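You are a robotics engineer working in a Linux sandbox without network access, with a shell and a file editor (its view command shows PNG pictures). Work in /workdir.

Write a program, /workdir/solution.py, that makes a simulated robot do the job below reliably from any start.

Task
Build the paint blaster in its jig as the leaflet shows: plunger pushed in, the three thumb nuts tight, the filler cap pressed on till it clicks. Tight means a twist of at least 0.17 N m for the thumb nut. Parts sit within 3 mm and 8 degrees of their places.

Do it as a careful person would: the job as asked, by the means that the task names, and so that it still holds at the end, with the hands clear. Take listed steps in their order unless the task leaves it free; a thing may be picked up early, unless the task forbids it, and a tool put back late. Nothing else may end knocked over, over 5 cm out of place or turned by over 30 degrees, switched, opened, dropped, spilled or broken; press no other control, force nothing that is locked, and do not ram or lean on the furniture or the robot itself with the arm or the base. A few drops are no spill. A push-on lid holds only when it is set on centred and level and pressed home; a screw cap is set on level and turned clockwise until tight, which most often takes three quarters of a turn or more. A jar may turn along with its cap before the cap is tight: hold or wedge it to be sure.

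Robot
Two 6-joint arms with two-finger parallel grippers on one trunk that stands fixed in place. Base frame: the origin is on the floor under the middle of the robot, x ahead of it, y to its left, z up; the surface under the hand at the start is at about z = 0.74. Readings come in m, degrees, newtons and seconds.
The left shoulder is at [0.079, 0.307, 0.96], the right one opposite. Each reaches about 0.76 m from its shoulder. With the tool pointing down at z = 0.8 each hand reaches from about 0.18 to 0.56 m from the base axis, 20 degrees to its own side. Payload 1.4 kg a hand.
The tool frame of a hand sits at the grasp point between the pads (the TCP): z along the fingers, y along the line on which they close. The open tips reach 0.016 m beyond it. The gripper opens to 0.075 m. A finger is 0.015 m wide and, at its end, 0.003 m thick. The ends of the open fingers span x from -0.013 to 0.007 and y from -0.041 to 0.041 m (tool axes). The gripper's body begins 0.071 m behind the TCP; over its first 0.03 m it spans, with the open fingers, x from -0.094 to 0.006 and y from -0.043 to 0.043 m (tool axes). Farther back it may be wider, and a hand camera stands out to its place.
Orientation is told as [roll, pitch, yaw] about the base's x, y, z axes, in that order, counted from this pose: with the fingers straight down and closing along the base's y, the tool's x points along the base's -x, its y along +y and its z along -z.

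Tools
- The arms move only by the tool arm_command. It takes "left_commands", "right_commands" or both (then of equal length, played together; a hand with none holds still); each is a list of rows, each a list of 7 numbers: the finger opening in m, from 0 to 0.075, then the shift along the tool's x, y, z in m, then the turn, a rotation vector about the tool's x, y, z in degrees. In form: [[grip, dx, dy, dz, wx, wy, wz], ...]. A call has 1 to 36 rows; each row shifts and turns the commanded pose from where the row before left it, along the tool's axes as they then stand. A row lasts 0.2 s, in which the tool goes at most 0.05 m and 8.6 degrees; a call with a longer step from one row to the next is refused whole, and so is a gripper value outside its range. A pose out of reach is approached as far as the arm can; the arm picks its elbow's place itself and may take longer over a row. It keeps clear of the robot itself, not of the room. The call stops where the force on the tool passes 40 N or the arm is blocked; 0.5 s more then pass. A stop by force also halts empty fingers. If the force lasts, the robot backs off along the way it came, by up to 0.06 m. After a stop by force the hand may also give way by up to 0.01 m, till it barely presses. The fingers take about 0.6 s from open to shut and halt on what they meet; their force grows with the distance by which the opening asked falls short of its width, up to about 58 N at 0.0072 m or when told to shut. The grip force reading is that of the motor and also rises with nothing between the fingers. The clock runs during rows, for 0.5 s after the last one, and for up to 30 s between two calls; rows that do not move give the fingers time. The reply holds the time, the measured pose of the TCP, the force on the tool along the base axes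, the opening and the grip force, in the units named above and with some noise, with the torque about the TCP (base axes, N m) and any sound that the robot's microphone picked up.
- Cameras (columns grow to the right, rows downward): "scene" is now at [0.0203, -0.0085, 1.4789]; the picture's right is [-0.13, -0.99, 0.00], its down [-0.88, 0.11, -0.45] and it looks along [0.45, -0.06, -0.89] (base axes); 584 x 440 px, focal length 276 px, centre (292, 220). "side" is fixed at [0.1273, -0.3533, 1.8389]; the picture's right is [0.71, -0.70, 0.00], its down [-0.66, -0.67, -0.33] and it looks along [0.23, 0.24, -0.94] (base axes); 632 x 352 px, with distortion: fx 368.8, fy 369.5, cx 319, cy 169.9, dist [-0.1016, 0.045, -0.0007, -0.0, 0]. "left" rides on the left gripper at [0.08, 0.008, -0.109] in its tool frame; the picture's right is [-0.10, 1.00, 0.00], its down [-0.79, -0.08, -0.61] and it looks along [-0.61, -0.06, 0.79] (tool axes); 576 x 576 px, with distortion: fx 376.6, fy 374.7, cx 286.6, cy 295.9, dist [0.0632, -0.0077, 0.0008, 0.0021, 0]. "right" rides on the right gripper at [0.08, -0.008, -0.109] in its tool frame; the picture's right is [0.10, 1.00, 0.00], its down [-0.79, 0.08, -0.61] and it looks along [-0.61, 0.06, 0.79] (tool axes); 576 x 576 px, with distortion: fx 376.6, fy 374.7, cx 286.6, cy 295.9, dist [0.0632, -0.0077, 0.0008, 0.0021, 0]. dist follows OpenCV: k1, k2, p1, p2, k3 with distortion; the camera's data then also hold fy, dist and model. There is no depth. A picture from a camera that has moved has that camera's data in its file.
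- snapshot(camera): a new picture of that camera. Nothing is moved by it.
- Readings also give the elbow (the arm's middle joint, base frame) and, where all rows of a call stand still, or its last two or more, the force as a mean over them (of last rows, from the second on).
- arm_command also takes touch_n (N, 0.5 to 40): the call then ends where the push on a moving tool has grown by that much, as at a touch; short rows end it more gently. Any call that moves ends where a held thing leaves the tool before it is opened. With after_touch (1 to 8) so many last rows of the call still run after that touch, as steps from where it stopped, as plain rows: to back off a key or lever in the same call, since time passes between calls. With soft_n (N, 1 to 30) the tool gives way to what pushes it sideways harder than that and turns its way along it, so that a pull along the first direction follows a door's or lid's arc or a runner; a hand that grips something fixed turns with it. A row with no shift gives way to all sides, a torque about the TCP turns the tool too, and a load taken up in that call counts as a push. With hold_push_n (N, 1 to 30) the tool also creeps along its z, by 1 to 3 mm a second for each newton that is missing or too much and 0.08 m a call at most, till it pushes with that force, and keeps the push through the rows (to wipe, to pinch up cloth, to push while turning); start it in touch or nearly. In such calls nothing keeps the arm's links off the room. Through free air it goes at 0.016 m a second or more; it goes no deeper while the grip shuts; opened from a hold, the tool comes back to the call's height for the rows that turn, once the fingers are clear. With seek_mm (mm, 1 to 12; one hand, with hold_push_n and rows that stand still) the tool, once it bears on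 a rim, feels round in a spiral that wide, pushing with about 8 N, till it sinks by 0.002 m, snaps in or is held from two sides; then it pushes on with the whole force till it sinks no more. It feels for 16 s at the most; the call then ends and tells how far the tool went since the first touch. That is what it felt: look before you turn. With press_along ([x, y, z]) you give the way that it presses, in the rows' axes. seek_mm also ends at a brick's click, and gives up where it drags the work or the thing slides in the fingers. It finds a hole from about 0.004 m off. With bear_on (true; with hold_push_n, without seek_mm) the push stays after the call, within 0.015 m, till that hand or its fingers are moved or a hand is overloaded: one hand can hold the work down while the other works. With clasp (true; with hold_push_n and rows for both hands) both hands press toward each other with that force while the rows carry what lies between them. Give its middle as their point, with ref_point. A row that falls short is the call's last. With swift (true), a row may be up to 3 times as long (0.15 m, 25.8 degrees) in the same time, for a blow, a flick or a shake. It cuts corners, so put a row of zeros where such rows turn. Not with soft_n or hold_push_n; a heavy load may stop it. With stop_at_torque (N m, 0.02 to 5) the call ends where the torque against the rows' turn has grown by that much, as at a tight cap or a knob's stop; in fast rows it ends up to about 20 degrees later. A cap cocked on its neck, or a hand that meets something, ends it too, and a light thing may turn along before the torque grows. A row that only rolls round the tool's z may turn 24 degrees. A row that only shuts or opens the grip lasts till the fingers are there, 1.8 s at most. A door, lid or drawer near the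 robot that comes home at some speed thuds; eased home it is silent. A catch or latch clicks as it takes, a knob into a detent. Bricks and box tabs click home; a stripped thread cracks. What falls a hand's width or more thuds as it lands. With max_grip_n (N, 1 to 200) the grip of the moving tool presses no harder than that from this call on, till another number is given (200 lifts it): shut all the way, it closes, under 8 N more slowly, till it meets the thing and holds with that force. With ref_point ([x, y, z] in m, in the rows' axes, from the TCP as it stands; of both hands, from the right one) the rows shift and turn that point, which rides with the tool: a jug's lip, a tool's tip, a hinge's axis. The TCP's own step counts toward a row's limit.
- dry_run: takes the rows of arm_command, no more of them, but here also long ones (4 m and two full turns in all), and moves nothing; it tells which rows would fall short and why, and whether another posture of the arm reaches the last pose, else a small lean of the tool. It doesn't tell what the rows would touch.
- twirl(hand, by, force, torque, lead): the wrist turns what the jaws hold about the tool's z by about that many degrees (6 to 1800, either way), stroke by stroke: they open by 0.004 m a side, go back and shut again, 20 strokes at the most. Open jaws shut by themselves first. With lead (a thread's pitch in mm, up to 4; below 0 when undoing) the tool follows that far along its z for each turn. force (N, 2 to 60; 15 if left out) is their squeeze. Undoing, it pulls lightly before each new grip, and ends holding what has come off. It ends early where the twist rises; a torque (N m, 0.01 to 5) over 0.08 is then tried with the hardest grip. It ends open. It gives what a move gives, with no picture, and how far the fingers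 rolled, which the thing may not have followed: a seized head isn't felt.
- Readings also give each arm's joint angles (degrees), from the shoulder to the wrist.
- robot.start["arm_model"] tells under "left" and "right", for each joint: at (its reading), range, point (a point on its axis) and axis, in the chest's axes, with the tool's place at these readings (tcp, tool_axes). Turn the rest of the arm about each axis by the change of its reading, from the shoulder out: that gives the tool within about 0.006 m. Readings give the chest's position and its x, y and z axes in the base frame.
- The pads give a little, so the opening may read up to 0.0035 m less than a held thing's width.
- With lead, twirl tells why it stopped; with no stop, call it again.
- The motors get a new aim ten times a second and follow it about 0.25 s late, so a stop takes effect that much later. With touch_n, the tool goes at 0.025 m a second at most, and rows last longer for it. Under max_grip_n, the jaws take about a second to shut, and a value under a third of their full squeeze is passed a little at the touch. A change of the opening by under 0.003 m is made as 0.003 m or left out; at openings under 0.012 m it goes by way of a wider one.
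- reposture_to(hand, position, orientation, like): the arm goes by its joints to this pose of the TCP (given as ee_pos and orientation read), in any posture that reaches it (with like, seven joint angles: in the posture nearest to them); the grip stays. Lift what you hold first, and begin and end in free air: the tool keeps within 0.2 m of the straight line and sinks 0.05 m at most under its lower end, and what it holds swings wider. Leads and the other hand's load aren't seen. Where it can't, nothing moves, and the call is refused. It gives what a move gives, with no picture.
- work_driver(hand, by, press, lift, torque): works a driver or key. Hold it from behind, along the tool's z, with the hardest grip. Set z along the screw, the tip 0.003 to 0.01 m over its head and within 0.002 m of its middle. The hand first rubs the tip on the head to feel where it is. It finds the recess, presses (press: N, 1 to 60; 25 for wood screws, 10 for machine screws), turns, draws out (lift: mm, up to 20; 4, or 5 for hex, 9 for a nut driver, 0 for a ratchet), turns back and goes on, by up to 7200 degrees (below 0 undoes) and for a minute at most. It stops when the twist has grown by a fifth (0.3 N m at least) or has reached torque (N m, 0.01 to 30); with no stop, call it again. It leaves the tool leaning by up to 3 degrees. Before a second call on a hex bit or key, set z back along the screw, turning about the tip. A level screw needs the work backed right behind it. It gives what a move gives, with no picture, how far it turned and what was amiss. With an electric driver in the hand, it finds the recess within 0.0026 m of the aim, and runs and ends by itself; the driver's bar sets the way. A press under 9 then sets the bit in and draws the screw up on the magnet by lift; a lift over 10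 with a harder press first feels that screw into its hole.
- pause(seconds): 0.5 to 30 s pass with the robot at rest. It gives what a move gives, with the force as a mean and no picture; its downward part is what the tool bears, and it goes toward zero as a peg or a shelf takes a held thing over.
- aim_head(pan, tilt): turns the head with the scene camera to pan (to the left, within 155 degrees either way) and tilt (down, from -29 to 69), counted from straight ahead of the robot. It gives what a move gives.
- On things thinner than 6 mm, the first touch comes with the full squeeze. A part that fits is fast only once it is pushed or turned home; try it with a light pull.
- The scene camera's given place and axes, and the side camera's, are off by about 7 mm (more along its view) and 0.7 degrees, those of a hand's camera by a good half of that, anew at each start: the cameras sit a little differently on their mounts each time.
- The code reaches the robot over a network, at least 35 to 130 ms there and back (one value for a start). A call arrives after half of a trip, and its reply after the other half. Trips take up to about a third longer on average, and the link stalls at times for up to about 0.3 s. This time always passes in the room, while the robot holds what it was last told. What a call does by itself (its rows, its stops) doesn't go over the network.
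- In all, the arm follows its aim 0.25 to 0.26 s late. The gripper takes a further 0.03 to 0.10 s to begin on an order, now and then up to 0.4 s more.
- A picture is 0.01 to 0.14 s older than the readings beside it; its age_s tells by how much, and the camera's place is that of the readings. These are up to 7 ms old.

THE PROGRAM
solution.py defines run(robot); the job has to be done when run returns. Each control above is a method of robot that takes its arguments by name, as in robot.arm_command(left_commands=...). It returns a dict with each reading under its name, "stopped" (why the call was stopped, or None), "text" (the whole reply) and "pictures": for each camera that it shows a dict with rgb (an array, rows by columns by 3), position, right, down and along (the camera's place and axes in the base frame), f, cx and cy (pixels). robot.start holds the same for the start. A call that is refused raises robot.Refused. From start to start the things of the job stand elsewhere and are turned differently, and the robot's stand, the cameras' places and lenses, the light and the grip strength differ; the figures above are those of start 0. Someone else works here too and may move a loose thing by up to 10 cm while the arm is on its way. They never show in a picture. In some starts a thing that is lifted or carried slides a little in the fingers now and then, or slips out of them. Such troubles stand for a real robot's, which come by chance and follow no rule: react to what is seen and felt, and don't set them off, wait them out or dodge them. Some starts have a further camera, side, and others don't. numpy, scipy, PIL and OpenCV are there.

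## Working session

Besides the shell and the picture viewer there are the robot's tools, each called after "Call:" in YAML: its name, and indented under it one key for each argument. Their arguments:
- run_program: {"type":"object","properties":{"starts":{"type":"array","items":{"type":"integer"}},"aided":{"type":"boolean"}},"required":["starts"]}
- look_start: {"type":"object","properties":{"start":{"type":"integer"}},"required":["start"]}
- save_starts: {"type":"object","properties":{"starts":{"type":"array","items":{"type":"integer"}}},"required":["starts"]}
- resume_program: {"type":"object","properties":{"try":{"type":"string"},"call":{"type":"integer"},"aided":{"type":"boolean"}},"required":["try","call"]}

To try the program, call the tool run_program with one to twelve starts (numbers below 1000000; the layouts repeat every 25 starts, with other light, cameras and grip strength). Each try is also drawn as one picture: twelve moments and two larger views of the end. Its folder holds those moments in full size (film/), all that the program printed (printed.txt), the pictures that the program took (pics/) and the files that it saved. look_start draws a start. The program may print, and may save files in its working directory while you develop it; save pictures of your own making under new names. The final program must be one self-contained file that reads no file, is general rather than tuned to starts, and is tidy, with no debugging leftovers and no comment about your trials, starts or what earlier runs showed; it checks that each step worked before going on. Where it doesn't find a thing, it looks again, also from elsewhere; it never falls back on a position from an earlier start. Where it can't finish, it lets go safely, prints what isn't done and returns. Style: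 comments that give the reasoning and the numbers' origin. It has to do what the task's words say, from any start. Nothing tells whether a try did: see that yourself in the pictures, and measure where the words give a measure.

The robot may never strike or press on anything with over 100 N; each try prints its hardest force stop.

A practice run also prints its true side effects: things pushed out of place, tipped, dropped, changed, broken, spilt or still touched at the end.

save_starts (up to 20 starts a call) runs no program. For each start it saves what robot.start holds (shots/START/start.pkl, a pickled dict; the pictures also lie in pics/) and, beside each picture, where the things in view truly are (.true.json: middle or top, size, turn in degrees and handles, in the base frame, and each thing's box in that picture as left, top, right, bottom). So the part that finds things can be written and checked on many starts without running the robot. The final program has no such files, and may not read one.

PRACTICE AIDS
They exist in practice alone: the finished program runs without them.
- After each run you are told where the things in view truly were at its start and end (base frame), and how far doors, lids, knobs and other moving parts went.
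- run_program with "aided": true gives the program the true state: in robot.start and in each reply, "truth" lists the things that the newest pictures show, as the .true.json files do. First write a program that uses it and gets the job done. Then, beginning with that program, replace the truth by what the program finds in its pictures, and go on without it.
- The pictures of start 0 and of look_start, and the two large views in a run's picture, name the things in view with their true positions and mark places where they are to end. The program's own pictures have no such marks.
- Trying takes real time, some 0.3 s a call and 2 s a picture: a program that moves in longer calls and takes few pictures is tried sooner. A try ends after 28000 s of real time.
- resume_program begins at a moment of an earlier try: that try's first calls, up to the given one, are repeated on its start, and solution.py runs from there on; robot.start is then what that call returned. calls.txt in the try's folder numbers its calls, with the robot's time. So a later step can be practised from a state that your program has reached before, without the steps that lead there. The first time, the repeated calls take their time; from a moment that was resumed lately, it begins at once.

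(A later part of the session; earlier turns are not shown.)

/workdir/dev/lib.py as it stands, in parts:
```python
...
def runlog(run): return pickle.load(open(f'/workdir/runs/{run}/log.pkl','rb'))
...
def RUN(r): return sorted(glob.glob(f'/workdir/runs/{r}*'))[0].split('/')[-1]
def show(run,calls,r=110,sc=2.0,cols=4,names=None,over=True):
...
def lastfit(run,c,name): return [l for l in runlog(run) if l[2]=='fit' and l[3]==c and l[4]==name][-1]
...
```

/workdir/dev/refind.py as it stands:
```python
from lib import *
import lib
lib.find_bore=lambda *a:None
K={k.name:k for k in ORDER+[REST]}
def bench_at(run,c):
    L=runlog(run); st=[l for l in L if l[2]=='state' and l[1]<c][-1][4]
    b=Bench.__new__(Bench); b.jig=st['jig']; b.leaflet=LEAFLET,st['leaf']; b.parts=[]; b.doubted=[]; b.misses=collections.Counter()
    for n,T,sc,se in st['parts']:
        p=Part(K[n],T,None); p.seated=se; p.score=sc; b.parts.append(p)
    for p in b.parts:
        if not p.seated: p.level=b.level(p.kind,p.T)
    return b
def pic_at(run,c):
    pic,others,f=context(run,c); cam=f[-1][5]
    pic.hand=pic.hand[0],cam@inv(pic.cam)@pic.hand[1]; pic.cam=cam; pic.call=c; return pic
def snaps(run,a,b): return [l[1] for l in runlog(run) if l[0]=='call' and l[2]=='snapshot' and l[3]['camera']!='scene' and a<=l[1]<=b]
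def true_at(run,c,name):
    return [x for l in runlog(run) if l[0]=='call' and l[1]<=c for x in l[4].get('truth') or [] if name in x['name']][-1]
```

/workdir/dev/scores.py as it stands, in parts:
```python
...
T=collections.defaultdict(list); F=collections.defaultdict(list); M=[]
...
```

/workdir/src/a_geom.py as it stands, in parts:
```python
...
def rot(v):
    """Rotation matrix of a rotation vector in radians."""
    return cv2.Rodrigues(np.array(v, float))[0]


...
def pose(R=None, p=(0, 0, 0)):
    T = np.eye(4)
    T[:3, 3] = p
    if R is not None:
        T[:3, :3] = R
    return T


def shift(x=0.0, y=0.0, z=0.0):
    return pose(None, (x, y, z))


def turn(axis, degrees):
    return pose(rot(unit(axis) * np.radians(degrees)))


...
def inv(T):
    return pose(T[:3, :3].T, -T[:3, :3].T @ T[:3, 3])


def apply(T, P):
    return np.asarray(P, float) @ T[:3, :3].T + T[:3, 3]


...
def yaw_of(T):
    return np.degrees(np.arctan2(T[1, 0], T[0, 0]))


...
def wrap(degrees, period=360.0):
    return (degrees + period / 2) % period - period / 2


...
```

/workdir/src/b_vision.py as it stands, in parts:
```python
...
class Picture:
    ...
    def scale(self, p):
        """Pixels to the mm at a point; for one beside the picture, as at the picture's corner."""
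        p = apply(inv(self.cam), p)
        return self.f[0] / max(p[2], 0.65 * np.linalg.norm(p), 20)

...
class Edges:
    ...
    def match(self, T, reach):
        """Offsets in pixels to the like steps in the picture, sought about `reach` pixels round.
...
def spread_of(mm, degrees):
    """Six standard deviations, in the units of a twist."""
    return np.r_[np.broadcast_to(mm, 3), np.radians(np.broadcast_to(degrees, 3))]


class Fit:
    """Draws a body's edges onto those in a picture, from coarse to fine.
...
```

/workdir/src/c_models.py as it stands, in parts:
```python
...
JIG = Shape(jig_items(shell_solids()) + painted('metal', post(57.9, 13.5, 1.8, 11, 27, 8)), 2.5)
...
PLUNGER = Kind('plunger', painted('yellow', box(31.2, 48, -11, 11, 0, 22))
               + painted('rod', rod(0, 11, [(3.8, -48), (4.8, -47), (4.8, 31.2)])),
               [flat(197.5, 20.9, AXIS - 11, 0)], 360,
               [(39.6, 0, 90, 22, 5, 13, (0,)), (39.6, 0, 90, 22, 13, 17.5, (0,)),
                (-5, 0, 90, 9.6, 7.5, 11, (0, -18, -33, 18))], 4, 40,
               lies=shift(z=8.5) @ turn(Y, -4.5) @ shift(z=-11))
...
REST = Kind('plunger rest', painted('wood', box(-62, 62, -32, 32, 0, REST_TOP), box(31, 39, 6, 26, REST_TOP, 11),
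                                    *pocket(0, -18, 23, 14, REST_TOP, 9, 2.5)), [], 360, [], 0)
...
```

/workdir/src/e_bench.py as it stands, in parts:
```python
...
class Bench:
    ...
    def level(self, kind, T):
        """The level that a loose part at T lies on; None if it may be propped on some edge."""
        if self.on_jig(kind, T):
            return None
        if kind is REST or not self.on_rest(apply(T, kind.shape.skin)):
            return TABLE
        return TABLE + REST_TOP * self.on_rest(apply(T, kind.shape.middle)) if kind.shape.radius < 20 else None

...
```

```bash
cd /workdir/dev; ./R <<'E'
from refind import *
run=RUN('031_start153')
print(snaps(run,150,180))
show(run,[156,158,160,162],r=288,sc=0.8,names=['plunger'])
for c in (156,158,160,162):
    for l in runlog(run):
        if l[2]=='fit' and l[3]==c: print(c,l[4],l[7][:3,3].round(1),round(yaw_of(l[7]),1),round(l[8],2))
print(true_at(run,158,'plunger'))
E
sed -n 1,429p ../src/b_vision.py
```

```text
[150, 156, 158, 160, 162, 167, 169, 171, 173, 175, 177]
156 jig [482.2 226.  748.6] -89.7 0.76
156 plunger [695.9 438.4 735.5] 100.4 0.5
156 plunger [699.8 439.6 735.5] 90.9 0.43
156 plunger [699.2 439.4 735.9] 90.9 0.43
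156 plunger [699.6 439.5 735.6] 90.9 0.43
158 jig [482.4 223.1 748. ] -89.4 0.0
158 plunger [693.2 441.4 738.1] 100.6 0.42
158 plunger [698.3 442.7 737. ] 91.0 0.48
158 plunger [697.8 442.4 737.3] 90.8 0.47
158 plunger [698.2 442.6 737.1] 91.0 0.48
160 jig [482.4 223.1 748. ] -89.4 0.0
160 plunger [697.9 445.  737.6] 89.2 0.35
162 jig [482.4 223.1 748. ] -89.4 0.0
162 plunger [699.4 443.1 738.1] 90.4 0.29
{'name': 'plunger rest', 'centre': [0.6, 0.465, 0.745], 'size': [0.124, 0.064, 0.011], 'yaw': -90.0, 'tilt': 0, 'foot_top_z': [0.74, 0.751]}
# ---------------------------------------------------------------------------------------------
# Vision: bodies are modelled as convex solids, and their edges are laid over the pictures.
# ---------------------------------------------------------------------------------------------
# Colours of upward faces as the cameras show them (RGB). They only predict the sign and the hue
# of the step across an edge. The last number is 0 where the brightness can't be foretold: metal
# mirrors the lamps, and white plastic is brighter or darker than the table as the shadows fall.
PAINTS = {
    'table': (178, 174, 160, 1), 'wood': (225, 185, 125, 1), 'teal': (35, 160, 148, 1),
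    'blue': (45, 80, 205, 1), 'purple': (115, 45, 165, 1), 'white': (225, 220, 203, 0),
    'orange': (240, 115, 35, 1), 'red': (220, 45, 40, 1), 'pink': (240, 75, 135, 1),
    'yellow': (235, 205, 40, 1), 'black': (50, 50, 50, 1), 'hole': (10, 10, 10, 1),
    'metal': (125, 122, 118, 0), 'rod': (80, 80, 80, 1), 'finger': (48, 47, 44, 1),
}
PAINT_INDEX = {name: i for i, name in enumerate(PAINTS)}
PAINT_RGB = np.array([v[:3] for v in PAINTS.values()], float)
PAINT_SURE = np.array([v[3] for v in PAINTS.values()], bool)
# Brightness and two hue axes of the log of RGB. Shadows shift only the first.
OPPONENT = np.array([[1 / 3, 1 / 3, 1 / 3], [0.8, -0.8, 0], [0.5, 0.5, -1.0]], np.float32)


def tones(rgb):
    return np.log(np.asarray(rgb, np.float32) + 25) @ OPPONENT.T


def disc(d):
    return cv2.getStructuringElement(cv2.MORPH_ELLIPSE, (int(d) | 1,) * 2)


# The clearances in mm that are told apart; below zero, bodies overlap.
MARGINS = (-2, 0, 1, 2, 3, 4, 6, 9, 13, 18, 25)


class Shape:
    """A body made of convex solids, with points along all its edges."""

    def __init__(self, items, step=2.0, rough=False):
        """items: (solid, name of its paint) pairs. A rough body is known by its texture alone."""
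        verts, planes, edges = [], [], []
        for solid, _ in items:
            k, n = solid.shape[:2]
            idx = np.arange(k * n).reshape(k, n) + sum(map(len, verts))
            mid = solid.mean((0, 1))
            nxt = np.roll(solid, -1, 1)
            side = np.cross(nxt[1:] - solid[:-1], solid[1:] - nxt[:-1]).reshape(-1, 3)
            caps = [np.cross(solid[r] - mid, nxt[r] - mid).sum(0) for r in (0, -1)]
            at = np.vstack([((solid[1:] + nxt[:-1]) / 2).reshape(-1, 3), solid[0].mean(0), solid[-1].mean(0)])
            normal = unit(np.vstack([side] + caps))
            normal *= np.where(((at - mid) * normal).sum(1) < 0, -1, 1)[:, None]
            f0 = sum(map(len, planes))
            face = np.arange((k - 1) * n).reshape(k - 1, n) + f0
            rings = np.vstack([np.full(n, f0 + (k - 1) * n), face, np.full(n, f0 + (k - 1) * n + 1)])
            for parts in ((idx, np.roll(idx, -1, 1), rings[:-1], rings[1:]),
                          (idx[:-1], idx[1:], np.roll(face, 1, 1), face)):
                edges.append(np.stack([a.ravel() for a in np.broadcast_arrays(*parts, len(verts))], 1))
            planes.append(np.c_[normal, -(at * normal).sum(1)])
            verts.append(solid.reshape(-1, 3))
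        self.items, self.rough, self.cell = items, rough, step / 2.5
        self.paint = np.array([PAINT_INDEX[name] for _, name in items])
        self.verts, self.planes = np.vstack(verts), np.vstack(planes)
        self.faces = np.array([len(p) for p in planes])
        self.first_face = np.cumsum(self.faces) - self.faces
        self.first_vert = np.cumsum([0] + [len(v) for v in verts[:-1]])
        self.middle = (self.verts.min(0) + self.verts.max(0)) / 2
        self.radius = np.linalg.norm(self.verts - self.middle, axis=1).max()
        e = np.vstack(edges)
        length = np.linalg.norm(self.verts[e[:, 1]] - self.verts[e[:, 0]], axis=1)
        e, length = e[length > 0.3], length[length > 0.3]
        count = np.maximum(1, np.round(length / step)).astype(int)
        self.frac = np.concatenate([(np.arange(c) + 0.5) / c for c in count])
        e, self.share = np.repeat(e, count, 0), np.repeat(length / count, count)
        a, b = self.verts[e[:, 0]], self.verts[e[:, 1]]
        self.ends, self.owner = e[:, :2], e[:, 4]
        self.points, self.tangents = a + (b - a) * self.frac[:, None], unit(b - a)
        self.n1, self.n2 = self.planes[e[:, 2], :3], self.planes[e[:, 3], :3]
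        # Faces that meet at under 35 degrees are facets of something round: no crease shows.
        self.sharp = (self.n1 * self.n2).sum(1) < 0.82

    def depth_of(self, P):
        """How deep the points lie in the body; below zero outside, never more than they are away."""
        d = P @ self.planes[:, :3].T + self.planes[:, 3]
        return -np.maximum.reduceat(d, self.first_face, 1).min(1)

    def skin(self):
        """Points all over the surface, about a twelfth of each solid's size apart."""
        out = []
        for solid, _ in self.items:
            apart = max(1.5, np.ptp(solid, axis=(0, 1)).max() / 12)
            ends = [np.broadcast_to(ring.mean(0), solid[:1].shape) for ring in (solid[0], solid[-1])]
            P = np.concatenate([ends[0], solid, ends[1]])
            # First from ring to ring, then round each ring.
            for closed in (False, True):
                P = np.concatenate([np.linspace(a, b, int(np.abs(b - a).max() / apart) + 1, endpoint=False)
                                    for a, b in zip(P, np.roll(P, -1, 0) if closed else P[1:])]).swapaxes(0, 1)
            P = P.reshape(-1, 3)
            out.append(P[np.unique(np.round(P / apart * 1.5), axis=0, return_index=True)[1]])
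        return np.vstack(out + [self.verts])

    def roofs(self):
        """A map of the body's height, grown by each of the margins, and the place of its first cell."""
        corner = self.verts.min(0)[:2] - MARGINS[-1] - 2 * self.cell
        size = np.ceil((self.verts.max(0)[:2] + MARGINS[-1] + 2 * self.cell - corner) / self.cell).astype(int)
        grid = corner + self.cell * (np.indices(size).reshape(2, -1).T + 0.5)
        # Seen from 100 m above, the rays are as good as parallel.
        above, rays = pose(np.diag([1, -1, -1]), (0, 0, 1e5)), np.c_[grid * (1e-5, -1e-5), np.ones(len(grid))]
        depth = np.concatenate([cast([(self, above)], some)[0] for some in np.array_split(rays, 16)])
        roof = np.maximum(1e5 - depth, -1e3).reshape(size).astype(np.float32)
        return np.dstack([(cv2.dilate if m > 0 else cv2.erode)(roof, disc(2 * round(abs(m) / self.cell))) + m
                          for m in MARGINS]), corner

    def roof_at(self, P):
        roofs, corner = self.roofs
        i, j = np.clip((P[:, :2] - corner) / self.cell, 0, np.array(roofs.shape[:2]) - 1).astype(int).T
        return roofs[i, j]

    def room(self, P):
        """The largest margin that the points keep from the body as they come down on it from above."""
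        P = P[P[:, 2] < self.verts[:, 2].max() + MARGINS[-1]]
        free = (self.roof_at(P) < P[:, 2:]).all(0).sum()
        return MARGINS[free - 1] if free else -5


def cast(bodies, rays):
    """First hits of camera rays (z = 1) on (shape, pose in the camera) pairs.

    Gives the depth, the face's normal, the paint and the index of the body (-1: none).
    """
    depth, normal = np.full(len(rays), np.inf), np.zeros((len(rays), 3))
    paint, who = np.zeros(len(rays), int), np.full(len(rays), -1)
    for index, (shape, T) in enumerate(bodies):
        V = apply(T, shape.verts)
        uv = V[:, :2] / np.maximum(V[:, 2:], 1e-3)
        lo, hi = np.minimum.reduceat(uv, shape.first_vert), np.maximum.reduceat(uv, shape.first_vert)
        near = np.nonzero(((rays[:, :2] >= lo.min(0)) & (rays[:, :2] <= hi.max(0))).all(1))[0]
        u, v = rays[near, :1], rays[near, 1:2]
        r, s = np.nonzero((u >= lo[:, 0]) & (u <= hi[:, 0]) & (v >= lo[:, 1]) & (v <= hi[:, 1]))
        if not len(r):
            continue
        r, count = near[r], shape.faces[s]
        start = np.cumsum(count) - count
        face = np.repeat(shape.first_face[s] - start, count) + np.arange(count.sum())
        n = shape.planes[:, :3] @ T[:3, :3].T
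        d = shape.planes[:, 3] - n @ T[:3, 3]
        rate = n[face, 0] * np.repeat(rays[r, 0], count) + n[face, 1] * np.repeat(rays[r, 1], count) + n[face, 2]
        t = -d[face] / np.where(np.abs(rate) < 1e-9, 1e-9, rate)
        inward = rate <= -1e-9
        enter = np.maximum.reduceat(np.where(inward, t, -np.inf), start)
        leave = np.minimum.reduceat(np.where(inward, np.inf, t), start)
        entry = np.maximum.reduceat(np.where(t == np.repeat(enter, count), face, 0), start)
        hit = np.nonzero((enter < leave) & (enter > 0) & (enter < depth[r]))[0]
        hit = hit[np.argsort(-enter[hit])]
        depth[r[hit]], normal[r[hit]] = enter[hit], n[entry[hit]]
        paint[r[hit]], who[r[hit]] = shape.paint[s[hit]], index
    return depth, normal, paint, who


class Picture:
    """One picture with its lens. `cam` is the camera's pose: as told at first, then as corrected."""

    def __init__(self, data):
        self.rgb = np.asarray(data['rgb'])
        self.size = np.array(self.rgb.shape[1::-1])
        self.f = np.array([data['f'], data.get('fy') or data['f']], float)
        self.c = np.array([data['cx'], data['cy']], float)
        self.dist = np.zeros(5) if data.get('dist') is None else np.array(data['dist'], float)
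        axes = np.array([data['right'], data['down'], data['along']], float).T
        self.cam = self.told = pose(square_up(axes), np.array(data['position']) * 1000)

    def project(self, P):
        """Pixels of points given in the camera's frame."""
        z = np.maximum(P[..., 2], 1)
        x, y = P[..., 0] / z, P[..., 1] / z
        r = np.minimum(x * x + y * y, 2.5)
        k1, k2, p1, p2, k3 = self.dist
        g = 1 + r * (k1 + r * (k2 + r * k3))
        return np.stack([x * g + 2 * p1 * x * y + p2 * (r + 2 * x * x),
                         y * g + p1 * (r + 2 * y * y) + 2 * p2 * x * y], -1) * self.f + self.c

    def pixels(self, P):
        return self.project(apply(inv(self.cam), P))

    def rays(self, px):
        K = np.array([[self.f[0], 0, self.c[0]], [0, self.f[1], self.c[1]], [0, 0, 1]])
        xy = cv2.undistortPoints(np.array(px, float).reshape(-1, 1, 2), K, self.dist).reshape(-1, 2)
        return np.c_[xy, np.ones(len(xy))]

    def on_level(self, px, z):
        """Where the pixels' rays meet the level z."""
        r = self.rays(px) @ self.cam[:3, :3].T
        return self.cam[:3, 3] + r * ((z - self.cam[2, 3]) / np.minimum(r[:, 2:], -1e-3))

    def inside(self, px, margin=3):
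        return ((px > margin) & (px < self.size - 1 - margin)).all(-1)

    def scale(self, p):
        """Pixels to the mm at a point; for one beside the picture, as at the picture's corner."""
        p = apply(inv(self.cam), p)
        return self.f[0] / max(p[2], 0.65 * np.linalg.norm(p), 20)

    @functools.lru_cache(8)
    def layer(self, blur, pitch=0):
        """The picture smoothed; with a pitch in pixels, bright just where it has stripes that fine."""
        image = self.rgb.astype(np.float32)
        if pitch:
            grey = np.log(cv2.GaussianBlur(image.mean(2), (0, 0), 0.6) + 25)
            lines = np.maximum(*(cv2.morphologyEx(grey, op, disc(pitch * 0.8 + 2))
                                 for op in (cv2.MORPH_TOPHAT, cv2.MORPH_BLACKHAT)))
            # The shell's rims are as fine as the spring's coils, but teal.
            lines *= tones(cv2.GaussianBlur(image, (0, 0), 0.6))[..., 1] > -0.3
            lines = cv2.morphologyEx(np.clip((lines - 0.06) / 0.1, 0, 1), cv2.MORPH_CLOSE, disc(pitch * 1.2))
            image = np.dstack([60 + 100 * cv2.morphologyEx(lines, cv2.MORPH_OPEN, disc(pitch * 1.6))] * 3)
        return cv2.GaussianBlur(image, (0, 0), blur)


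def sample(image, px):
    px = px.astype(np.float32)
    return cv2.remap(image, px[..., 0], px[..., 1], cv2.INTER_LINEAR, borderMode=cv2.BORDER_REPLICATE)


class Edges:
    """The edge points of one body that should show in a picture, and the colour step across each."""

    def __init__(self, pic, shape, T, others=(), most=600):
        self.pic, self.shape = pic, shape
        # The turns of the spring are 3.4 mm apart.
        self.pitch = max(2, round(3.4 * pic.scale(apply(T, shape.middle)))) if shape.rough else 0
        eye = inv(pic.cam)
        bodies = [(s, eye @ B) for s, B in [(shape, T)] + list(others)]
        T, up = bodies[0][1], eye[:3, 2]
        sight = inv(T)[:3, 3] - shape.points
        a, b = (sight * shape.n1).sum(1) > 0, (sight * shape.n2).sum(1) > 0
        i = np.nonzero((a != b) | (a & shape.sharp))[0]
        P = apply(T, shape.points[i])
        keep = pic.inside(pic.project(P)) & (P[:, 2] > 20) & (np.hypot(P[:, 0], P[:, 1]) < 1.55 * P[:, 2])
        thin = max(1.0, keep.sum() / most)
        self.framed = keep.mean() if len(keep) else 0.0
        keep = np.nonzero(keep)[0][np.arange(0, keep.sum() - 0.5, thin).astype(int)]
        i, P = i[keep], P[keep]
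        # Two rays pass a hair to either side of each point and tell what is seen there.
        across = np.cross(P, shape.tangents[i] @ T[:3, :3].T)
        slant = np.linalg.norm(across, axis=1) / np.linalg.norm(P, axis=1)
        both = np.vstack([P + 0.06 * unit(across), P - 0.06 * unit(across)])
        depth, normal, paint, who = (v.reshape((2, len(i)) + v.shape[1:]) for v in cast(bodies, both / both[:, 2:]))
        # Light comes from above: upright faces get about a third of what level ones get.
        normal[who < 0] = up
        shade = 0.38 + 0.62 * np.clip(normal @ up, -0.2, 1)
        look = tones(PAINT_RGB[paint] * shade[..., None])
        step = look[0] - look[1]
        self.outline = paint[0] != paint[1]
        if shape.rough:
            step = np.outer((who[0] == 0) * 1.0 - (who[1] == 0), X)
        # Shadows change the brightness and not the hue, so the hue leads wherever it changes.
        coloured = np.linalg.norm(step[:, 1:], axis=1) > 0.3
        sure = PAINT_SURE[paint].all(0) | (paint == PAINT_INDEX['white']).all(0) | shape.rough
        self.gain = np.where(coloured[:, None], (0.3, 1, 1), 1)
        step *= self.gain
        step[~sure, 0] = 0
        # Seen at under 17 degrees, a glossy side mirrors what lies at its foot. Then the foot doesn't
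        # show, and the upper edge shows in colours that can't be foretold.
        mirror = ((np.abs((normal * unit(P)).sum(2)) < 0.3) & (np.abs(normal @ up) < 0.5) & (who == 0)).any(0) & shape.sharp[i]
        foot = mirror & self.outline & (np.abs(shape.tangents[i] @ T[:3, :3].T @ up) < 0.5)
        sure &= ~mirror
        self.signed = (coloured & ~mirror) | (sure & (np.linalg.norm(step, axis=1) > 0.15))
        self.step, self.index = unit(step), i
        # An outline between two paints is a true step; a crease is rounded and only shaded.
        self.weight = np.where(self.outline, 1.0, 0.5) * np.minimum(
            thin * shape.share[i] * slant * pic.f[0] / P[:, 2] / 4, 1.5)
        hidden = depth.max(0) < P[:, 2] - 1.0
        self.clear = self.framed * (1 - (hidden & (who > 0).any(0)).sum() / max(len(i), 1))
        shows = self.signed | (~sure & (self.outline | ((normal[0] * normal[1]).sum(1) < 0.82)))
        own = (who == 0).any(0) & ((who == 0) | (depth > P[:, 2] - 1.0)).all(0)
        self.only(~hidden & ~foot & own & (slant > 0.2) & shows)

    def only(self, keep):
        for name in ('index', 'step', 'gain', 'signed', 'outline', 'weight'):
            setattr(self, name, getattr(self, name)[keep])
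        return self

    def lay(self, T):
        """The points' pixels, the normals there, and how a pixel moves as its point moves in the body."""
        T = inv(self.pic.cam) @ T
        P = apply(T, self.shape.points[self.index])
        px = self.pic.project(P)
        slope = np.stack([self.pic.project(P + 0.05 * T[:3, k]) - px for k in range(3)], 2) / 0.05
        t = unit(np.einsum('nij,nj->ni', slope, self.shape.tangents[self.index]))
        return px, np.c_[-t[:, 1], t[:, 0]], slope

    def likeness(self, rise):
        """How much of each rise (points, places, tones) is of the kind that the point expects."""
        rise = rise * self.gain[:, None].astype(np.float32)
        along = np.maximum(np.einsum('nsc,nc->ns', rise, self.step.astype(np.float32)), 0)
        whole = np.sqrt(np.einsum('nsc,nsc->ns', rise, rise)) + 1e-6
        # Edges between two greys are faint; they count from half the strength on.
        return np.where(self.signed[:, None], along ** 3 / whole ** 2, 2 * whole)

    def match(self, T, reach):
        """Offsets in pixels to the like steps in the picture, sought about `reach` pixels round.

        Also gives how sure each is (0 to 1) and how it changes as the point moves in the body's axes.
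        """
        px, n, slope = self.lay(T)
        coarse = max(1, round(reach / 3))
        image = self.pic.layer(0.6 * coarse, self.pitch)
        half = round(2.5 * reach / coarse + 2)
        s = np.arange(-half, half + 0.1, 0.5) * coarse
        line, t = px[:, None] + n[:, None] * s[:, None], n[:, None, ::-1] * (1, -1)
        v = sum(sample(image, line + k * t) for k in (-1.2, 0, 1.2)) / 3
        # Steps are taken relative to one level for each line: a log would pull them to the dark side.
        level = v[:, np.abs(s) <= reach + 1.5].mean(1, keepdims=True) + 25
        g = self.likeness(((v[:, 2:] - v[:, :-2]) / level) @ OPPONENT.T)
        left, mid, right = g[:, :-2], g[:, 1:-1], g[:, 2:]
        at = s[2:-2] + 0.25 * coarse * (left - right) / np.minimum(left - 2 * mid + right, -1e-9)
        # Each peak votes by its strength (a step of 6% a pixel counts half) and by its nearness.
        vote = np.where((mid >= left) & (mid > right), mid ** 2 / (mid ** 2 + 0.06 ** 2), 0)
        at = np.where(vote > 0, at, 0)
        vote *= np.exp(-0.5 * (at / reach) ** 2)
        total = np.maximum(vote.sum(1), 1e-9)
        offset = (vote * at).sum(1) / total
        spread = (vote * (at - offset[:, None]) ** 2).sum(1) / total
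        sure = np.minimum(total, 1) / (1 + spread / (0.4 + 0.25 * reach ** 2))
        return offset, sure, np.einsum('ni,nij->nj', n, slope)


def spread_of(mm, degrees):
    """Six standard deviations, in the units of a twist."""
    return np.r_[np.broadcast_to(mm, 3), np.radians(np.broadcast_to(degrees, 3))]


class Fit:
    """Draws a body's edges onto those in a picture, from coarse to fine.

    The body is expected at `prior`, give or take `spread` along and about the axes of `frame`.
    T is the pose found, score the share of its edges that the picture bears out, and info the
    information that the picture gives on a twist in that frame.
    """

    def __init__(self, pic, shape, T, spread, reach, others=(), frame=None, prior=None, most=600):
        prior = T if prior is None else prior
        F = shift(*apply(prior, shape.middle)) if frame is None else frame
        self.prior, self.frame, self.prior_info = prior, F, np.diag(spread ** -2.0)
        # Blur lets a small body's size tell its distance only to 1.5%, and a rough one's hardly at all.
        self.vague = (apply(inv(F), pic.cam[:3, 3]) - apply(inv(F) @ prior, shape.middle)) * (0.3 if shape.rough else 0.015)
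        self.T, self.score, self.info, self.clear, self.length = T, 0.0, np.zeros((6, 6)), 0.0, 0.0
        for reach in [r for r in (24, 16, 11, 7.5, 5, 3.3, 2.2, 1.5) if r <= reach] + [1.0]:
            edges = Edges(pic, shape, self.T, others, most)
            if reach > 3 and edges.outline.sum() > 12:
                edges.only(edges.outline)
            if len(edges.index) < 6:
                self.score = 0.0
                return
            for _ in range(3):
                offset, sure, G = edges.match(self.T, reach)
                B = inv(F) @ self.T
                G = G @ B[:3, :3].T
                J = np.c_[G, np.cross(apply(B, shape.points[edges.index]), G)]
                # The points' errors aren't independent: one of unit weight is taken as good to a pixel.
                w = sure * edges.weight / max(1.0, reach / 2) ** 2
                self.info = J.T @ (J * w[:, None])
                away = untwist(B @ inv(prior) @ F)
                d = np.linalg.solve(self.info + self.prior_info, J.T @ (w * offset) - away / spread ** 2)
                self.T = F @ twist(d) @ B
            self.score = np.average(sure, weights=edges.weight)
            self.clear, self.length = edges.clear, 4 * edges.weight.sum()


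def blend(fits, mm=0.0):
    """The pose on which fits with one prior agree, if each camera's place is known to that many mm."""
    F, prior, info, pull = fits[0].frame, fits[0].prior, fits[0].prior_info, 0
    for fit in fits:
        doubt = np.pad(np.outer(fit.vague, fit.vague) + mm ** 2 * np.eye(3), (0, 3))
        share = np.linalg.inv(np.eye(6) + fit.info @ doubt)
        info = info + share @ fit.info
        pull = pull + share @ (fit.info + fit.prior_info) @ untwist(inv(F) @ fit.T @ inv(prior) @ F)
    return F @ twist(np.linalg.solve(info, pull)) @ inv(F) @ prior


def search(pic, shape, T, radius, turns, others=(), count=4, pivot=None, level=True):
    """The likeliest poses of a body that lies as at T, but shifted, turned and, unless level, a little tilted."""
    middle = apply(T, shape.middle if pivot is None else pivot)
    scale = pic.scale(middle)
    # The grid's mesh is a 15th of the body's radius, but between 1.3 and 5 pixels; it has 121 lines at most.
    cell = max(np.clip(shape.radius * scale / 15, 1.3, 5), radius * scale / 60)
    steps = np.arange(-round(radius * scale / cell), round(radius * scale / cell) + 1) * cell / scale
    grid = np.array([(x, y, 0) for x in steps for y in steps if np.hypot(x, y) <= radius + 1])
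    eye, found, slopes = inv(pic.cam), [], None
    for angle in turns:
        B = shift(*middle) @ turn(Z, angle) @ shift(*-middle) @ T
        edges = Edges(pic, shape, B, most=160)
        if len(edges.index) < 8:
            continue
        if slopes is None:
            blur = round(cell * 0.6, 1)
            slopes = np.dstack(np.gradient(tones(pic.layer(blur, edges.pitch)) * (blur / 0.6) ** 0.5, axis=(1, 0)))
        n = edges.lay(B)[1].astype(np.float32)[:, None]
        px = pic.project(apply(eye @ B, shape.points[edges.index])[:, None] + grid @ eye[:3, :3].T)
        g = slopes[tuple(np.clip(px + 0.5, 0, pic.size - 1).astype(int).T[::-1].swapaxes(1, 2))]
        like = edges.likeness(g[..., :3] * n[..., :1] + g[..., 3:] * n[..., 1:])
        stray = edges.likeness(g[..., :3] * n[..., 1:] - g[..., 3:] * n[..., :1])
        # A step counts if it runs along the edge, not across it.
        vote = like ** 2 / (like ** 2 + 6 * stray ** 2 + 0.04 ** 2) * pic.inside(px)
        score = edges.weight @ vote / edges.weight.sum()
        for k in np.argsort(-score)[:12]:
            found.append((score[k], shift(*grid[k]) @ B))
    best = []
    for _, B in sorted(found, key=lambda f: -f[0]):
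        if all(np.abs(apply(B, shape.verts) - apply(C, shape.verts)).max() > 3.5 * cell / scale for C in best):
            best.append(B)
            if len(best) == count:
                break
    spread = spread_of((6, 6, 1.5), (0.7, 0.7, 8)) if level else spread_of((6, 6, 4), 8)
    return [Fit(pic, shape, B, spread, (1.7 if level else 3) * cell, others, most=250) for B in best]


def patches(mask):
    """The pixels of each connected patch of a mask, the largest first."""
    count, labels, stats, _ = cv2.connectedComponentsWithStats(mask.astype(np.uint8))
    return [np.argwhere(labels == k)[:, ::-1] for k in 1 + np.argsort(-stats[1:count, 4]) if stats[k, 4] >= 12]


def hued(pic, paint, table):
    """A mask of the pixels in that paint. The hue is counted from the table's, which undoes a colour cast."""
    hue = tones(pic.layer(0.6))[..., 1:]
    hue = hue - np.median(hue[table], axis=0)
    like = (tones(PAINTS[paint][:3]) - tones(PAINTS['table'][:3]))[1:]
    along = hue @ like / (like @ like)
    # The nearest two paints, yellow and orange, are 21 degrees of hue apart.
    same = (along > 0.45) & (along < 1.9) & (hue @ unit(like) > np.cos(np.radians(19)) * np.linalg.norm(hue, axis=2))
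    return cv2.morphologyEx(same.astype(np.uint8), cv2.MORPH_OPEN, disc(3)) > 0
```

View /workdir/tmp/a.png

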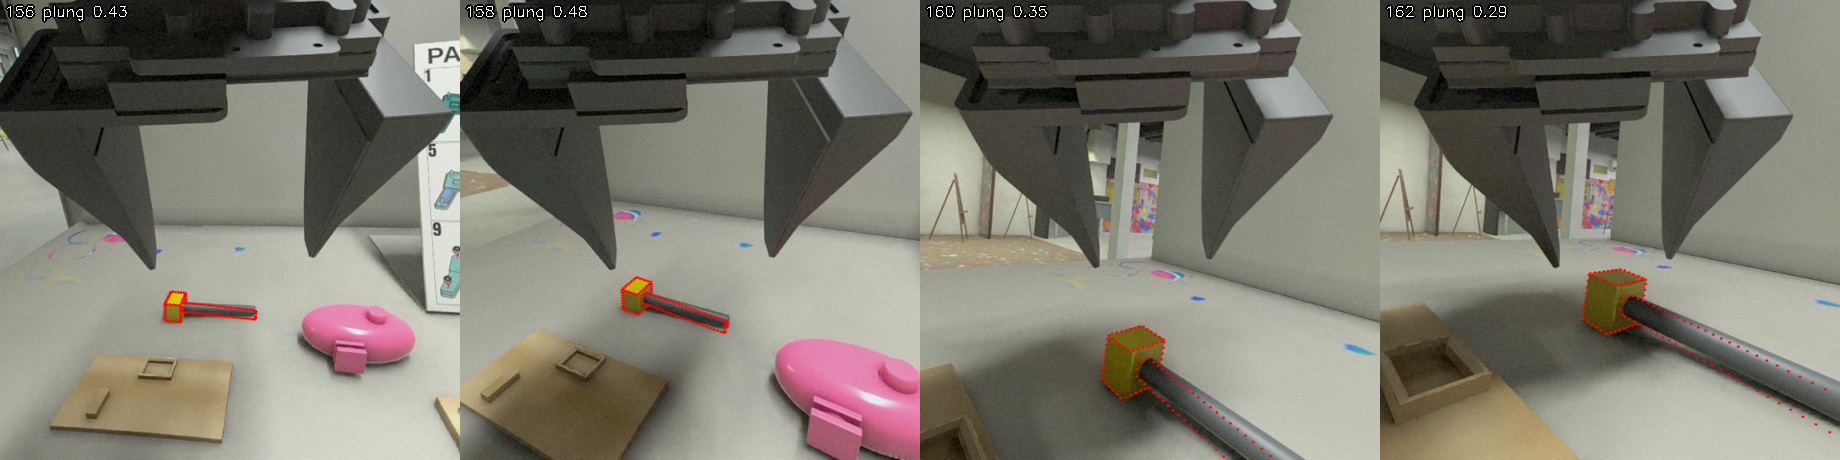

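```bash
cd /workdir/dev; cat scores.py; cat hooks.py; ./R <<'E'
from refind import *
run=RUN('031_start153')
for c in (156,158,160,162,175,177):
    pic=pic_at(run,c); l=lastfit(run,c,'plunger'); T=l[7]
    out=[]
    for a in (0,2,4,6,8):
        B=T@shift(39.6,0,0)@pose(rot(inv(T)[:3,2]*np.radians(a)))@shift(-39.6,0,0)
        f=Fit(pic,PLUNGER.shape,B,spread_of((6,6,2),(0.5,0.5,8)),3,[pic.hand],B@shift(*PLUNGER.shape.middle),most=300)
        out.append((round(yaw_of(f.T),1),round(f.score,2)))
    print(c,out)
E
```

```text
from refind import *
import re
N={'air chamber':'air chamber','valve block':'valve block','pump cylinder':'pump cylinder','nozzle':'nozzle','barrel':'blaster barrel','spring':'trigger spring','trigger':'blaster trigger','tank':'blaster tank','filler cap':'filler cap','thumb nut':'thumb nut','cover':'blaster cover','plunger':'blaster plunger','plunger rest':'plunger rest'}
T=collections.defaultdict(list); F=collections.defaultdict(list); M=[]
for run in sorted(glob.glob('/workdir/runs/'+(sys.argv[1] if sys.argv[1:] else '02[7-9]')+'*')):
    try: L=runlog(run.split('/')[-1])
    except Exception: continue
    seen=collections.defaultdict(list)
    for l in L:
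        if l[0]=='call':
            for x in l[4].get('truth') or []: seen[x['name']].append(np.array(x['centre'])*1000)
        if l[2]=='say' and l[3].startswith('FOUND'):
            found,miss=l[3][6:].replace('np.float64','').split(' MISSING ')
            if l[1]<60 and eval(miss): M.append((run[-3:],miss))
            for n,p,s,t in eval(found):
                ok=any(np.linalg.norm((q-p)[:2])<25 for q in seen[N[n]][-60:])
                if ok and t: T[n].append(s)
                if t and not ok: F[n].append((s,run[-3:],l[1],p[:2]))
for n in N: print(n,len(T[n]),np.sort(T[n])[:6],np.median(T[n]),'FALSE',[f for f in F[n] if f[1]!='142' or f[2]<60])
print(M)
# dev only: logging
import pickle as _pk, time as _tm, base64 as _b64, traceback as _tb
LOG=[]; CUR={'n':0,'t0':_tm.process_time()}
class Log:
    def __init__(s,robot): s.r=robot; s.start=robot.start; s.Refused=robot.Refused; note('start',{a:b for a,b in s.start.items() if a!='pictures'})
    def __getattr__(s,n):
        f=getattr(s.r,n)
        def g(**k):
            CUR['n']+=1
            r=f(**k)
            for p in (r.get('pictures') or {}).values(): p['call']=CUR['n']
            LOG.append(('call',CUR['n'],n,k,{a:b for a,b in r.items() if a!='pictures'}))
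            if r.get('truth'): CUR['truth']=r['truth']
            return r
        return g
_pi=Picture.__init__
def _pinit(self,data): _pi(self,data); self.call=data.get('call',0)
Picture.__init__=_pinit
SHAPES={id(k.shape):k.name for k in ORDER+[REST]}; SHAPES[id(KNOB)]='plunger'; SHAPES[id(JIG)]=SHAPES[id(SHUT)]='jig'
_fi=Fit.__init__
def _finit(self,pic,shape,T,*a,**k):
    _fi(self,pic,shape,T,*a,**k)
    if id(shape) in SHAPES and k.get('most')!=250: note('fit',pic.call,SHAPES[id(shape)],pic.cam,T,self.T,self.score,self.clear,self.length)
Fit.__init__=_finit
_le=Arm.learn; _lo=Arm.loosen
def _learn(self,predict,seen,cover,limit=np.inf):
    note('learn',self.name,predict.__name__,self.read,self.errors.copy(),predict(self.errors),seen,cover,self.width,self.told_seat,self.foot); ok=_le(self,predict,seen,cover,limit)
    if not ok: say('GATE',self.name,limit)
    return ok
def _loosen(self,share): note('loosen',self.name,share,self.read); _lo(self,share)
Arm.learn=_learn; Arm.loosen=_loosen
def note(*a): LOG.append(('note',CUR['n'])+a)
def small(T): return '['+' '.join(f'{v:.1f}' for v in untwist(T)*[1,1,1,57.3,57.3,57.3])+']'
def say(*a): note('say',' '.join(f'{v:.2f}' if isinstance(v,(float,np.floating)) else str(v) for v in a))
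def save(): _pk.dump(LOG,open('log.pkl','wb')); print('calls',CUR['n'],'cpu',round(_tm.process_time()-CUR['t0']),'MB',__import__('resource').getrusage(0).ru_maxrss//1024)
KINDS={k.name:k for k in ORDER+[REST]}
def keep_state(b,tag):
    note('state',tag,dict(jig=b.jig,leaf=b.leaflet[1],parts=[(p.kind.name,p.T,p.score,p.seated) for p in b.parts],
        arms=[{k:(b.parts.index(v) if isinstance(v,Part) else v) for k,v in vars(a).items() if k not in('robot','grasp')} for a in b.arms]))
def restore(robot,s):
    b=Bench.__new__(Bench); b.robot=robot; b.jig=s['jig']; b.leaflet=LEAFLET,s['leaf']; b.misses=collections.Counter(); b.doubted=[]; b.parts=[]; b.arms=[]
    for n,T,sc,se in s['parts']: p=Part(KINDS[n],T,sc); p.seated=se; b.parts.append(p)
    for d in s['arms']:
        a=Arm.__new__(Arm); a.heard=''; a.grasp=None; vars(a).update(d); a.robot=robot; b.arms.append(a)
        if a.load is not None: a.load=b.parts[a.load]
    return b
TRUE={'pump cylinder':CYLINDER,'blaster plunger':PLUNGER,'valve block':VALVE,'blaster barrel':BARREL,'nozzle':NOZZLE,'blaster trigger':TRIGGER,'trigger spring':SPRING,'air chamber':CHAMBER,'blaster tank':TANK,'blaster cover':COVER,'filler cap':CAP,'thumb nut':NUT,'plunger rest':REST}
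OFF={VALVE:(-2.4,0),TRIGGER:(-1,9.5),TANK:(0,5.2),COVER:(-103.5,5)}
def parts_from_truth(b,t):
    S=[x for x in t if 'shell' in x['name']][0]['centre']
    M=b.jig@inv(flat(S[0]*1000,S[1]*1000,748,-90)@shift(-103.5,5,0))
    for x in t:
        k=TRUE.get(x['name'])
        if k:
            T=M@flat(x['centre'][0]*1000,x['centre'][1]*1000,740,x['yaw'])@shift(*OFF.get(k,(0,0)))
            if k is PLUNGER: T=T@shift(z=x['centre'][2]*1000-740)@turn(Y,-4.5)@shift(z=-11)
            b.parts.append(Part(k,T))
STATE=None
np.set_printoptions(precision=2,suppress=True,linewidth=170)
156 [(np.float64(91.0), np.float64(0.44)), (np.float64(92.3), np.float64(0.42)), (np.float64(92.7), np.float64(0.43)), (np.float64(96.0), np.float64(0.6)), (np.float64(96.0), np.float64(0.6))]
158 [(np.float64(91.1), np.float64(0.48)), (np.float64(91.4), np.float64(0.48)), (np.float64(96.2), np.float64(0.63)), (np.float64(96.2), np.float64(0.63)), (np.float64(96.2), np.float64(0.63))]
160 [(np.float64(89.5), np.float64(0.36)), (np.float64(91.0), np.float64(0.37)), (np.float64(96.1), np.float64(0.68)), (np.float64(96.1), np.float64(0.68)), (np.float64(96.2), np.float64(0.68))]
162 [(np.float64(91.6), np.float64(0.29)), (np.float64(93.7), np.float64(0.41)), (np.float64(96.7), np.float64(0.64)), (np.float64(96.8), np.float64(0.64)), (np.float64(96.9), np.float64(0.64))]
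175 [(np.float64(90.1), np.float64(0.32)), (np.float64(90.8), np.float64(0.31)), (np.float64(96.0), np.float64(0.68)), (np.float64(96.1), np.float64(0.68)), (np.float64(96.1), np.float64(0.68))]
177 [(np.float64(88.5), np.float64(0.26)), (np.float64(90.0), np.float64(0.38)), (np.float64(96.4), np.float64(0.63)), (np.float64(96.5), np.float64(0.63)), (np.float64(96.5), np.float64(0.63))]
```

```bash
cd /workdir/dev; ./R <<'E'
from lib import *
import os
S=collections.defaultdict(list)
for d in sorted(glob.glob('/workdir/runs/0[23]*_start*')):
    run=d.split('/')[-1]
    if int(run[:3])<24 or not os.path.exists(d+'/log.pkl'): continue
    for l in runlog(run):
        if l[0]!='call' and l[2]=='take':
            S[l[3]].append((round(float(l[5]),2),run[:3]+run[9:],l[1],l[4]))
    runlog.cache_clear()
for k,v in S.items():
    v.sort(); print(k,len(v),'median',v[len(v)//2][0],[x for x in v if x[0]<0.4][:24])
E
```

```text
(no output)
```

```bash
cd /workdir/dev; ./R <<'E'
from lib import *
import os,re
S=collections.defaultdict(list)
for d in sorted(glob.glob('/workdir/runs/0[23]*_start*')):
    run=d.split('/')[-1]
    if int(run[:3])<24 or not os.path.exists(d+'/log.pkl'): continue
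    for l in runlog(run):
        if l[0]!='call' and l[2]=='say' and (m:=re.match(r'take (.*) (22|0) (\d\.\d+) ',l[3])):
            S[m[1]].append((float(m[3]),run[1:3]+'_'+run[9:],l[1]))
    runlog.cache_clear()
for k,v in S.items():
    v.sort(); print(k,len(v),'median',v[len(v)//2][0],' '.join('%.2f:%s:%d'%x for x in v if x[0]<(0.5 if k=='plunger' else 0.36)))
E
```

```text
air chamber 127 median 0.82 0.00:29_160:54 0.04:25_114:42 0.07:28_130:44
valve block 175 median 0.61 0.03:29_169:101 0.04:30_145:91 0.24:27_123:233 0.25:27_123:131 0.26:27_123:80 0.26:27_123:182 0.27:29_143:72
pump cylinder 191 median 0.63 0.06:29_141:110 0.06:29_142:101 0.07:25_102:152 0.10:25_102:101 0.14:28_134:88 0.20:28_133:102 0.32:30_185:102
plunger 269 median 0.59 0.01:29_169:297 0.05:25_100:143 0.05:26_111:255 0.07:26_111:204 0.09:29_169:412 0.10:26_111:344 0.10:29_169:515 0.12:25_100:130 0.13:26_111:427 0.13:31_152:170 0.18:31_152:157 0.22:25_100:173 0.26:31_153:177 0.28:25_102:198 0.29:31_153:162 0.29:31_153:192 0.29:31_153:253 0.31:30_185:138 0.31:31_153:190 0.32:26_110:124 0.32:31_153:175 0.33:25_101:110 0.33:31_151:126 0.33:31_153:251 0.33:31_155:139 0.34:28_138:113 0.34:29_160:186 0.34:29_163:127 0.35:29_139:173 0.35:31_153:160 0.37:25_101:108 0.37:25_114:161 0.38:31_151:124 0.39:31_155:137 0.40:28_135:137 0.41:28_135:144 0.42:26_117:107 0.42:29_169:252 0.43:29_142:144 0.45:27_119:188 0.46:26_104:156 0.46:29_139:171 0.46:29_142:137 0.47:25_124:130 0.47:26_117:114 0.48:25_100:157 0.48:28_131:108 0.48:31_150:158 0.48:31_156:125 0.49:25_114:177 0.49:29_142:135 0.49:31_150:140
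nozzle 158 median 0.7 
barrel 125 median 0.58 0.18:29_142:240 0.21:28_131:210 0.21:29_142:261 0.26:29_142:299 0.29:28_135:263 0.30:25_107:215 0.31:26_106:168 0.32:28_135:261 0.34:28_135:274 0.34:31_151:236 0.35:31_157:235
spring 135 median 0.61 0.19:25_108:310 0.20:25_108:361 0.21:25_108:412 0.34:27_122:318 0.35:25_108:220 0.35:31_152:307
trigger 150 median 0.74 
tank 132 median 0.56 
cover 114 median 0.6 0.02:30_193:329
thumb nut 308 median 0.69 0.00:29_163:533 0.10:29_163:414 0.11:26_110:408 0.13:29_163:375 0.13:29_163:388 0.13:29_163:401
filler cap 100 median 0.71 0.00:27_122:1029 0.10:27_122:788 0.13:27_122:735 0.23:27_122:841 0.27:27_122:867 0.27:27_122:920 0.29:27_122:854 0.31:27_122:918 0.31:27_122:971 0.32:27_122:973
```

```bash
cd /workdir/dev; ./R <<'E'
from refind import *
cases='29_169:297 25_100:143 26_111:255 31_152:170 31_152:157 25_100:173 31_153:177 25_102:198 31_153:162 30_185:138 26_110:124 25_101:110 31_151:126 31_155:139 28_138:113 29_160:186 29_163:127 29_139:173 25_114:161 31_151:124 28_135:137 28_135:144 26_117:107 29_169:252 29_142:144 27_119:188 26_104:156 29_142:137 25_124:130'.split()
for cs in cases:
    r,c=cs.split(':'); c=int(c); run='0%s_start%s'%tuple(r.split('_'))
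    try: pic=pic_at(run,c); b=bench_at(run,c)
    except Exception as e: print(cs,e); continue
    l=lastfit(run,c,'plunger'); T=l[6]
    lev=b.level(PLUNGER,T)
    spread = spread_of((6, 6, 3), (12, 5, 8)) if lev is None else spread_of((6, 6, 2), (0.5, 0.5, 8))
    tr=[x for l in runlog(run) if l[0]=='call' and l[1]<=c for x in l[4].get('truth') or [] if x['name']=='blaster plunger'][-1]
    out=[]; pv=apply(T,PLUNGER.patch)
    for a in (0,5,-5):
        B=shift(*pv)@turn(Z,a)@shift(*-pv)@T
        f=Fit(pic,PLUNGER.shape,B,spread,4*pic.scale(apply(T,PLUNGER.shape.middle)),[pic.hand]+[q.body for q in b.parts if q.kind is REST]+[(JIG,b.jig)],T@shift(*PLUNGER.shape.middle),T,most=300)
        out.append('%.1f:%.2f'%(wrap(yaw_of(f.T)-tr['yaw']),f.score))
    print(cs,lev,'%.2f'%l[8],out,tr['tilt'])
    runlog.cache_clear()
E
```

```text
29_169:297 740.0 0.01 ['-0.9:0.01', '4.8:0.01', '-3.2:0.01'] 4
25_100:143 None 0.05 ['0.9:0.05', '1.4:0.05', '2.7:0.05'] 3
26_111:255 740.0 0.05 ['179.3:0.22', '179.3:0.23', '179.2:0.23'] 15
31_152:170 None 0.13 ['176.0:0.25', '176.4:0.26', '175.8:0.26'] 21
31_152:157 740.0 0.18 ['1.2:0.17', '1.3:0.17', '-1.4:0.19'] 21
25_100:173 740.0 0.22 ['179.9:0.11', '-179.8:0.11', '179.9:0.11'] 4
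31_153:177 740.0 0.26 ['-6.6:0.26', '-6.7:0.26', '-6.6:0.26'] 4
25_102:198 None 0.28 ['0.1:0.47', '7.6:0.29', '0.1:0.47'] 21
31_153:162 740.0 0.29 ['-4.6:0.29', '-4.8:0.29', '-7.1:0.25'] 4
30_185:138 740.0 0.31 ['-4.6:0.31', '5.3:0.24', '-4.7:0.31'] 4
26_110:124 740.0 0.32 ['-5.3:0.32', '5.7:0.25', '-5.4:0.32'] 4
25_101:110 740.0 0.33 ['-4.0:0.33', '-3.9:0.33', '-4.0:0.33'] 4
31_151:126 740.0 0.33 ['-3.3:0.33', '-3.3:0.33', '-3.3:0.33'] 4
31_155:139 740.0 0.33 ['-3.8:0.33', '0.1:0.50', '-3.8:0.33'] 4
28_138:113 740.0 0.34 ['-2.6:0.34', '5.1:0.27', '-2.7:0.34'] 4
29_160:186 740.0 0.34 ['-4.0:0.34', '7.1:0.26', '-3.9:0.34'] 4
29_163:127 740.0 0.34 ['-2.3:0.34', '5.6:0.27', '-2.3:0.34'] 4
29_139:173 740.0 0.35 ['-2.6:0.35', '-2.6:0.34', '-7.4:0.26'] 4
25_114:161 740.0 0.37 ['-3.5:0.37', '-3.5:0.37', '-3.5:0.37'] 4
31_151:124 740.0 0.38 ['-3.8:0.38', '-3.8:0.38', '-3.8:0.38'] 4
28_135:137 740.0 0.40 ['-6.9:0.40', '6.2:0.27', '-6.9:0.40'] 4
28_135:144 740.0 0.41 ['-0.6:0.41', '4.6:0.24', '-3.1:0.29'] 4
26_117:107 None 0.42 ['-2.2:0.42', '4.0:0.26', '-2.0:0.39'] 8
29_169:252 740.0 0.42 ['1.5:0.42', '2.8:0.43', '1.5:0.42'] 4
29_142:144 None 0.43 ['-1.7:0.43', '4.4:0.32', '-2.4:0.42'] 8
27_119:188 740.0 0.45 ['0.2:0.45', '4.7:0.26', '0.2:0.45'] 4
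26_104:156 740.0 0.46 ['-0.6:0.46', '-0.6:0.46', '-0.6:0.46'] 4
29_142:137 None 0.46 ['-1.4:0.46', '5.0:0.31', '-1.4:0.46'] 8
25_124:130 740.0 0.47 ['0.8:0.47', '0.8:0.47', '0.8:0.47'] 4
```

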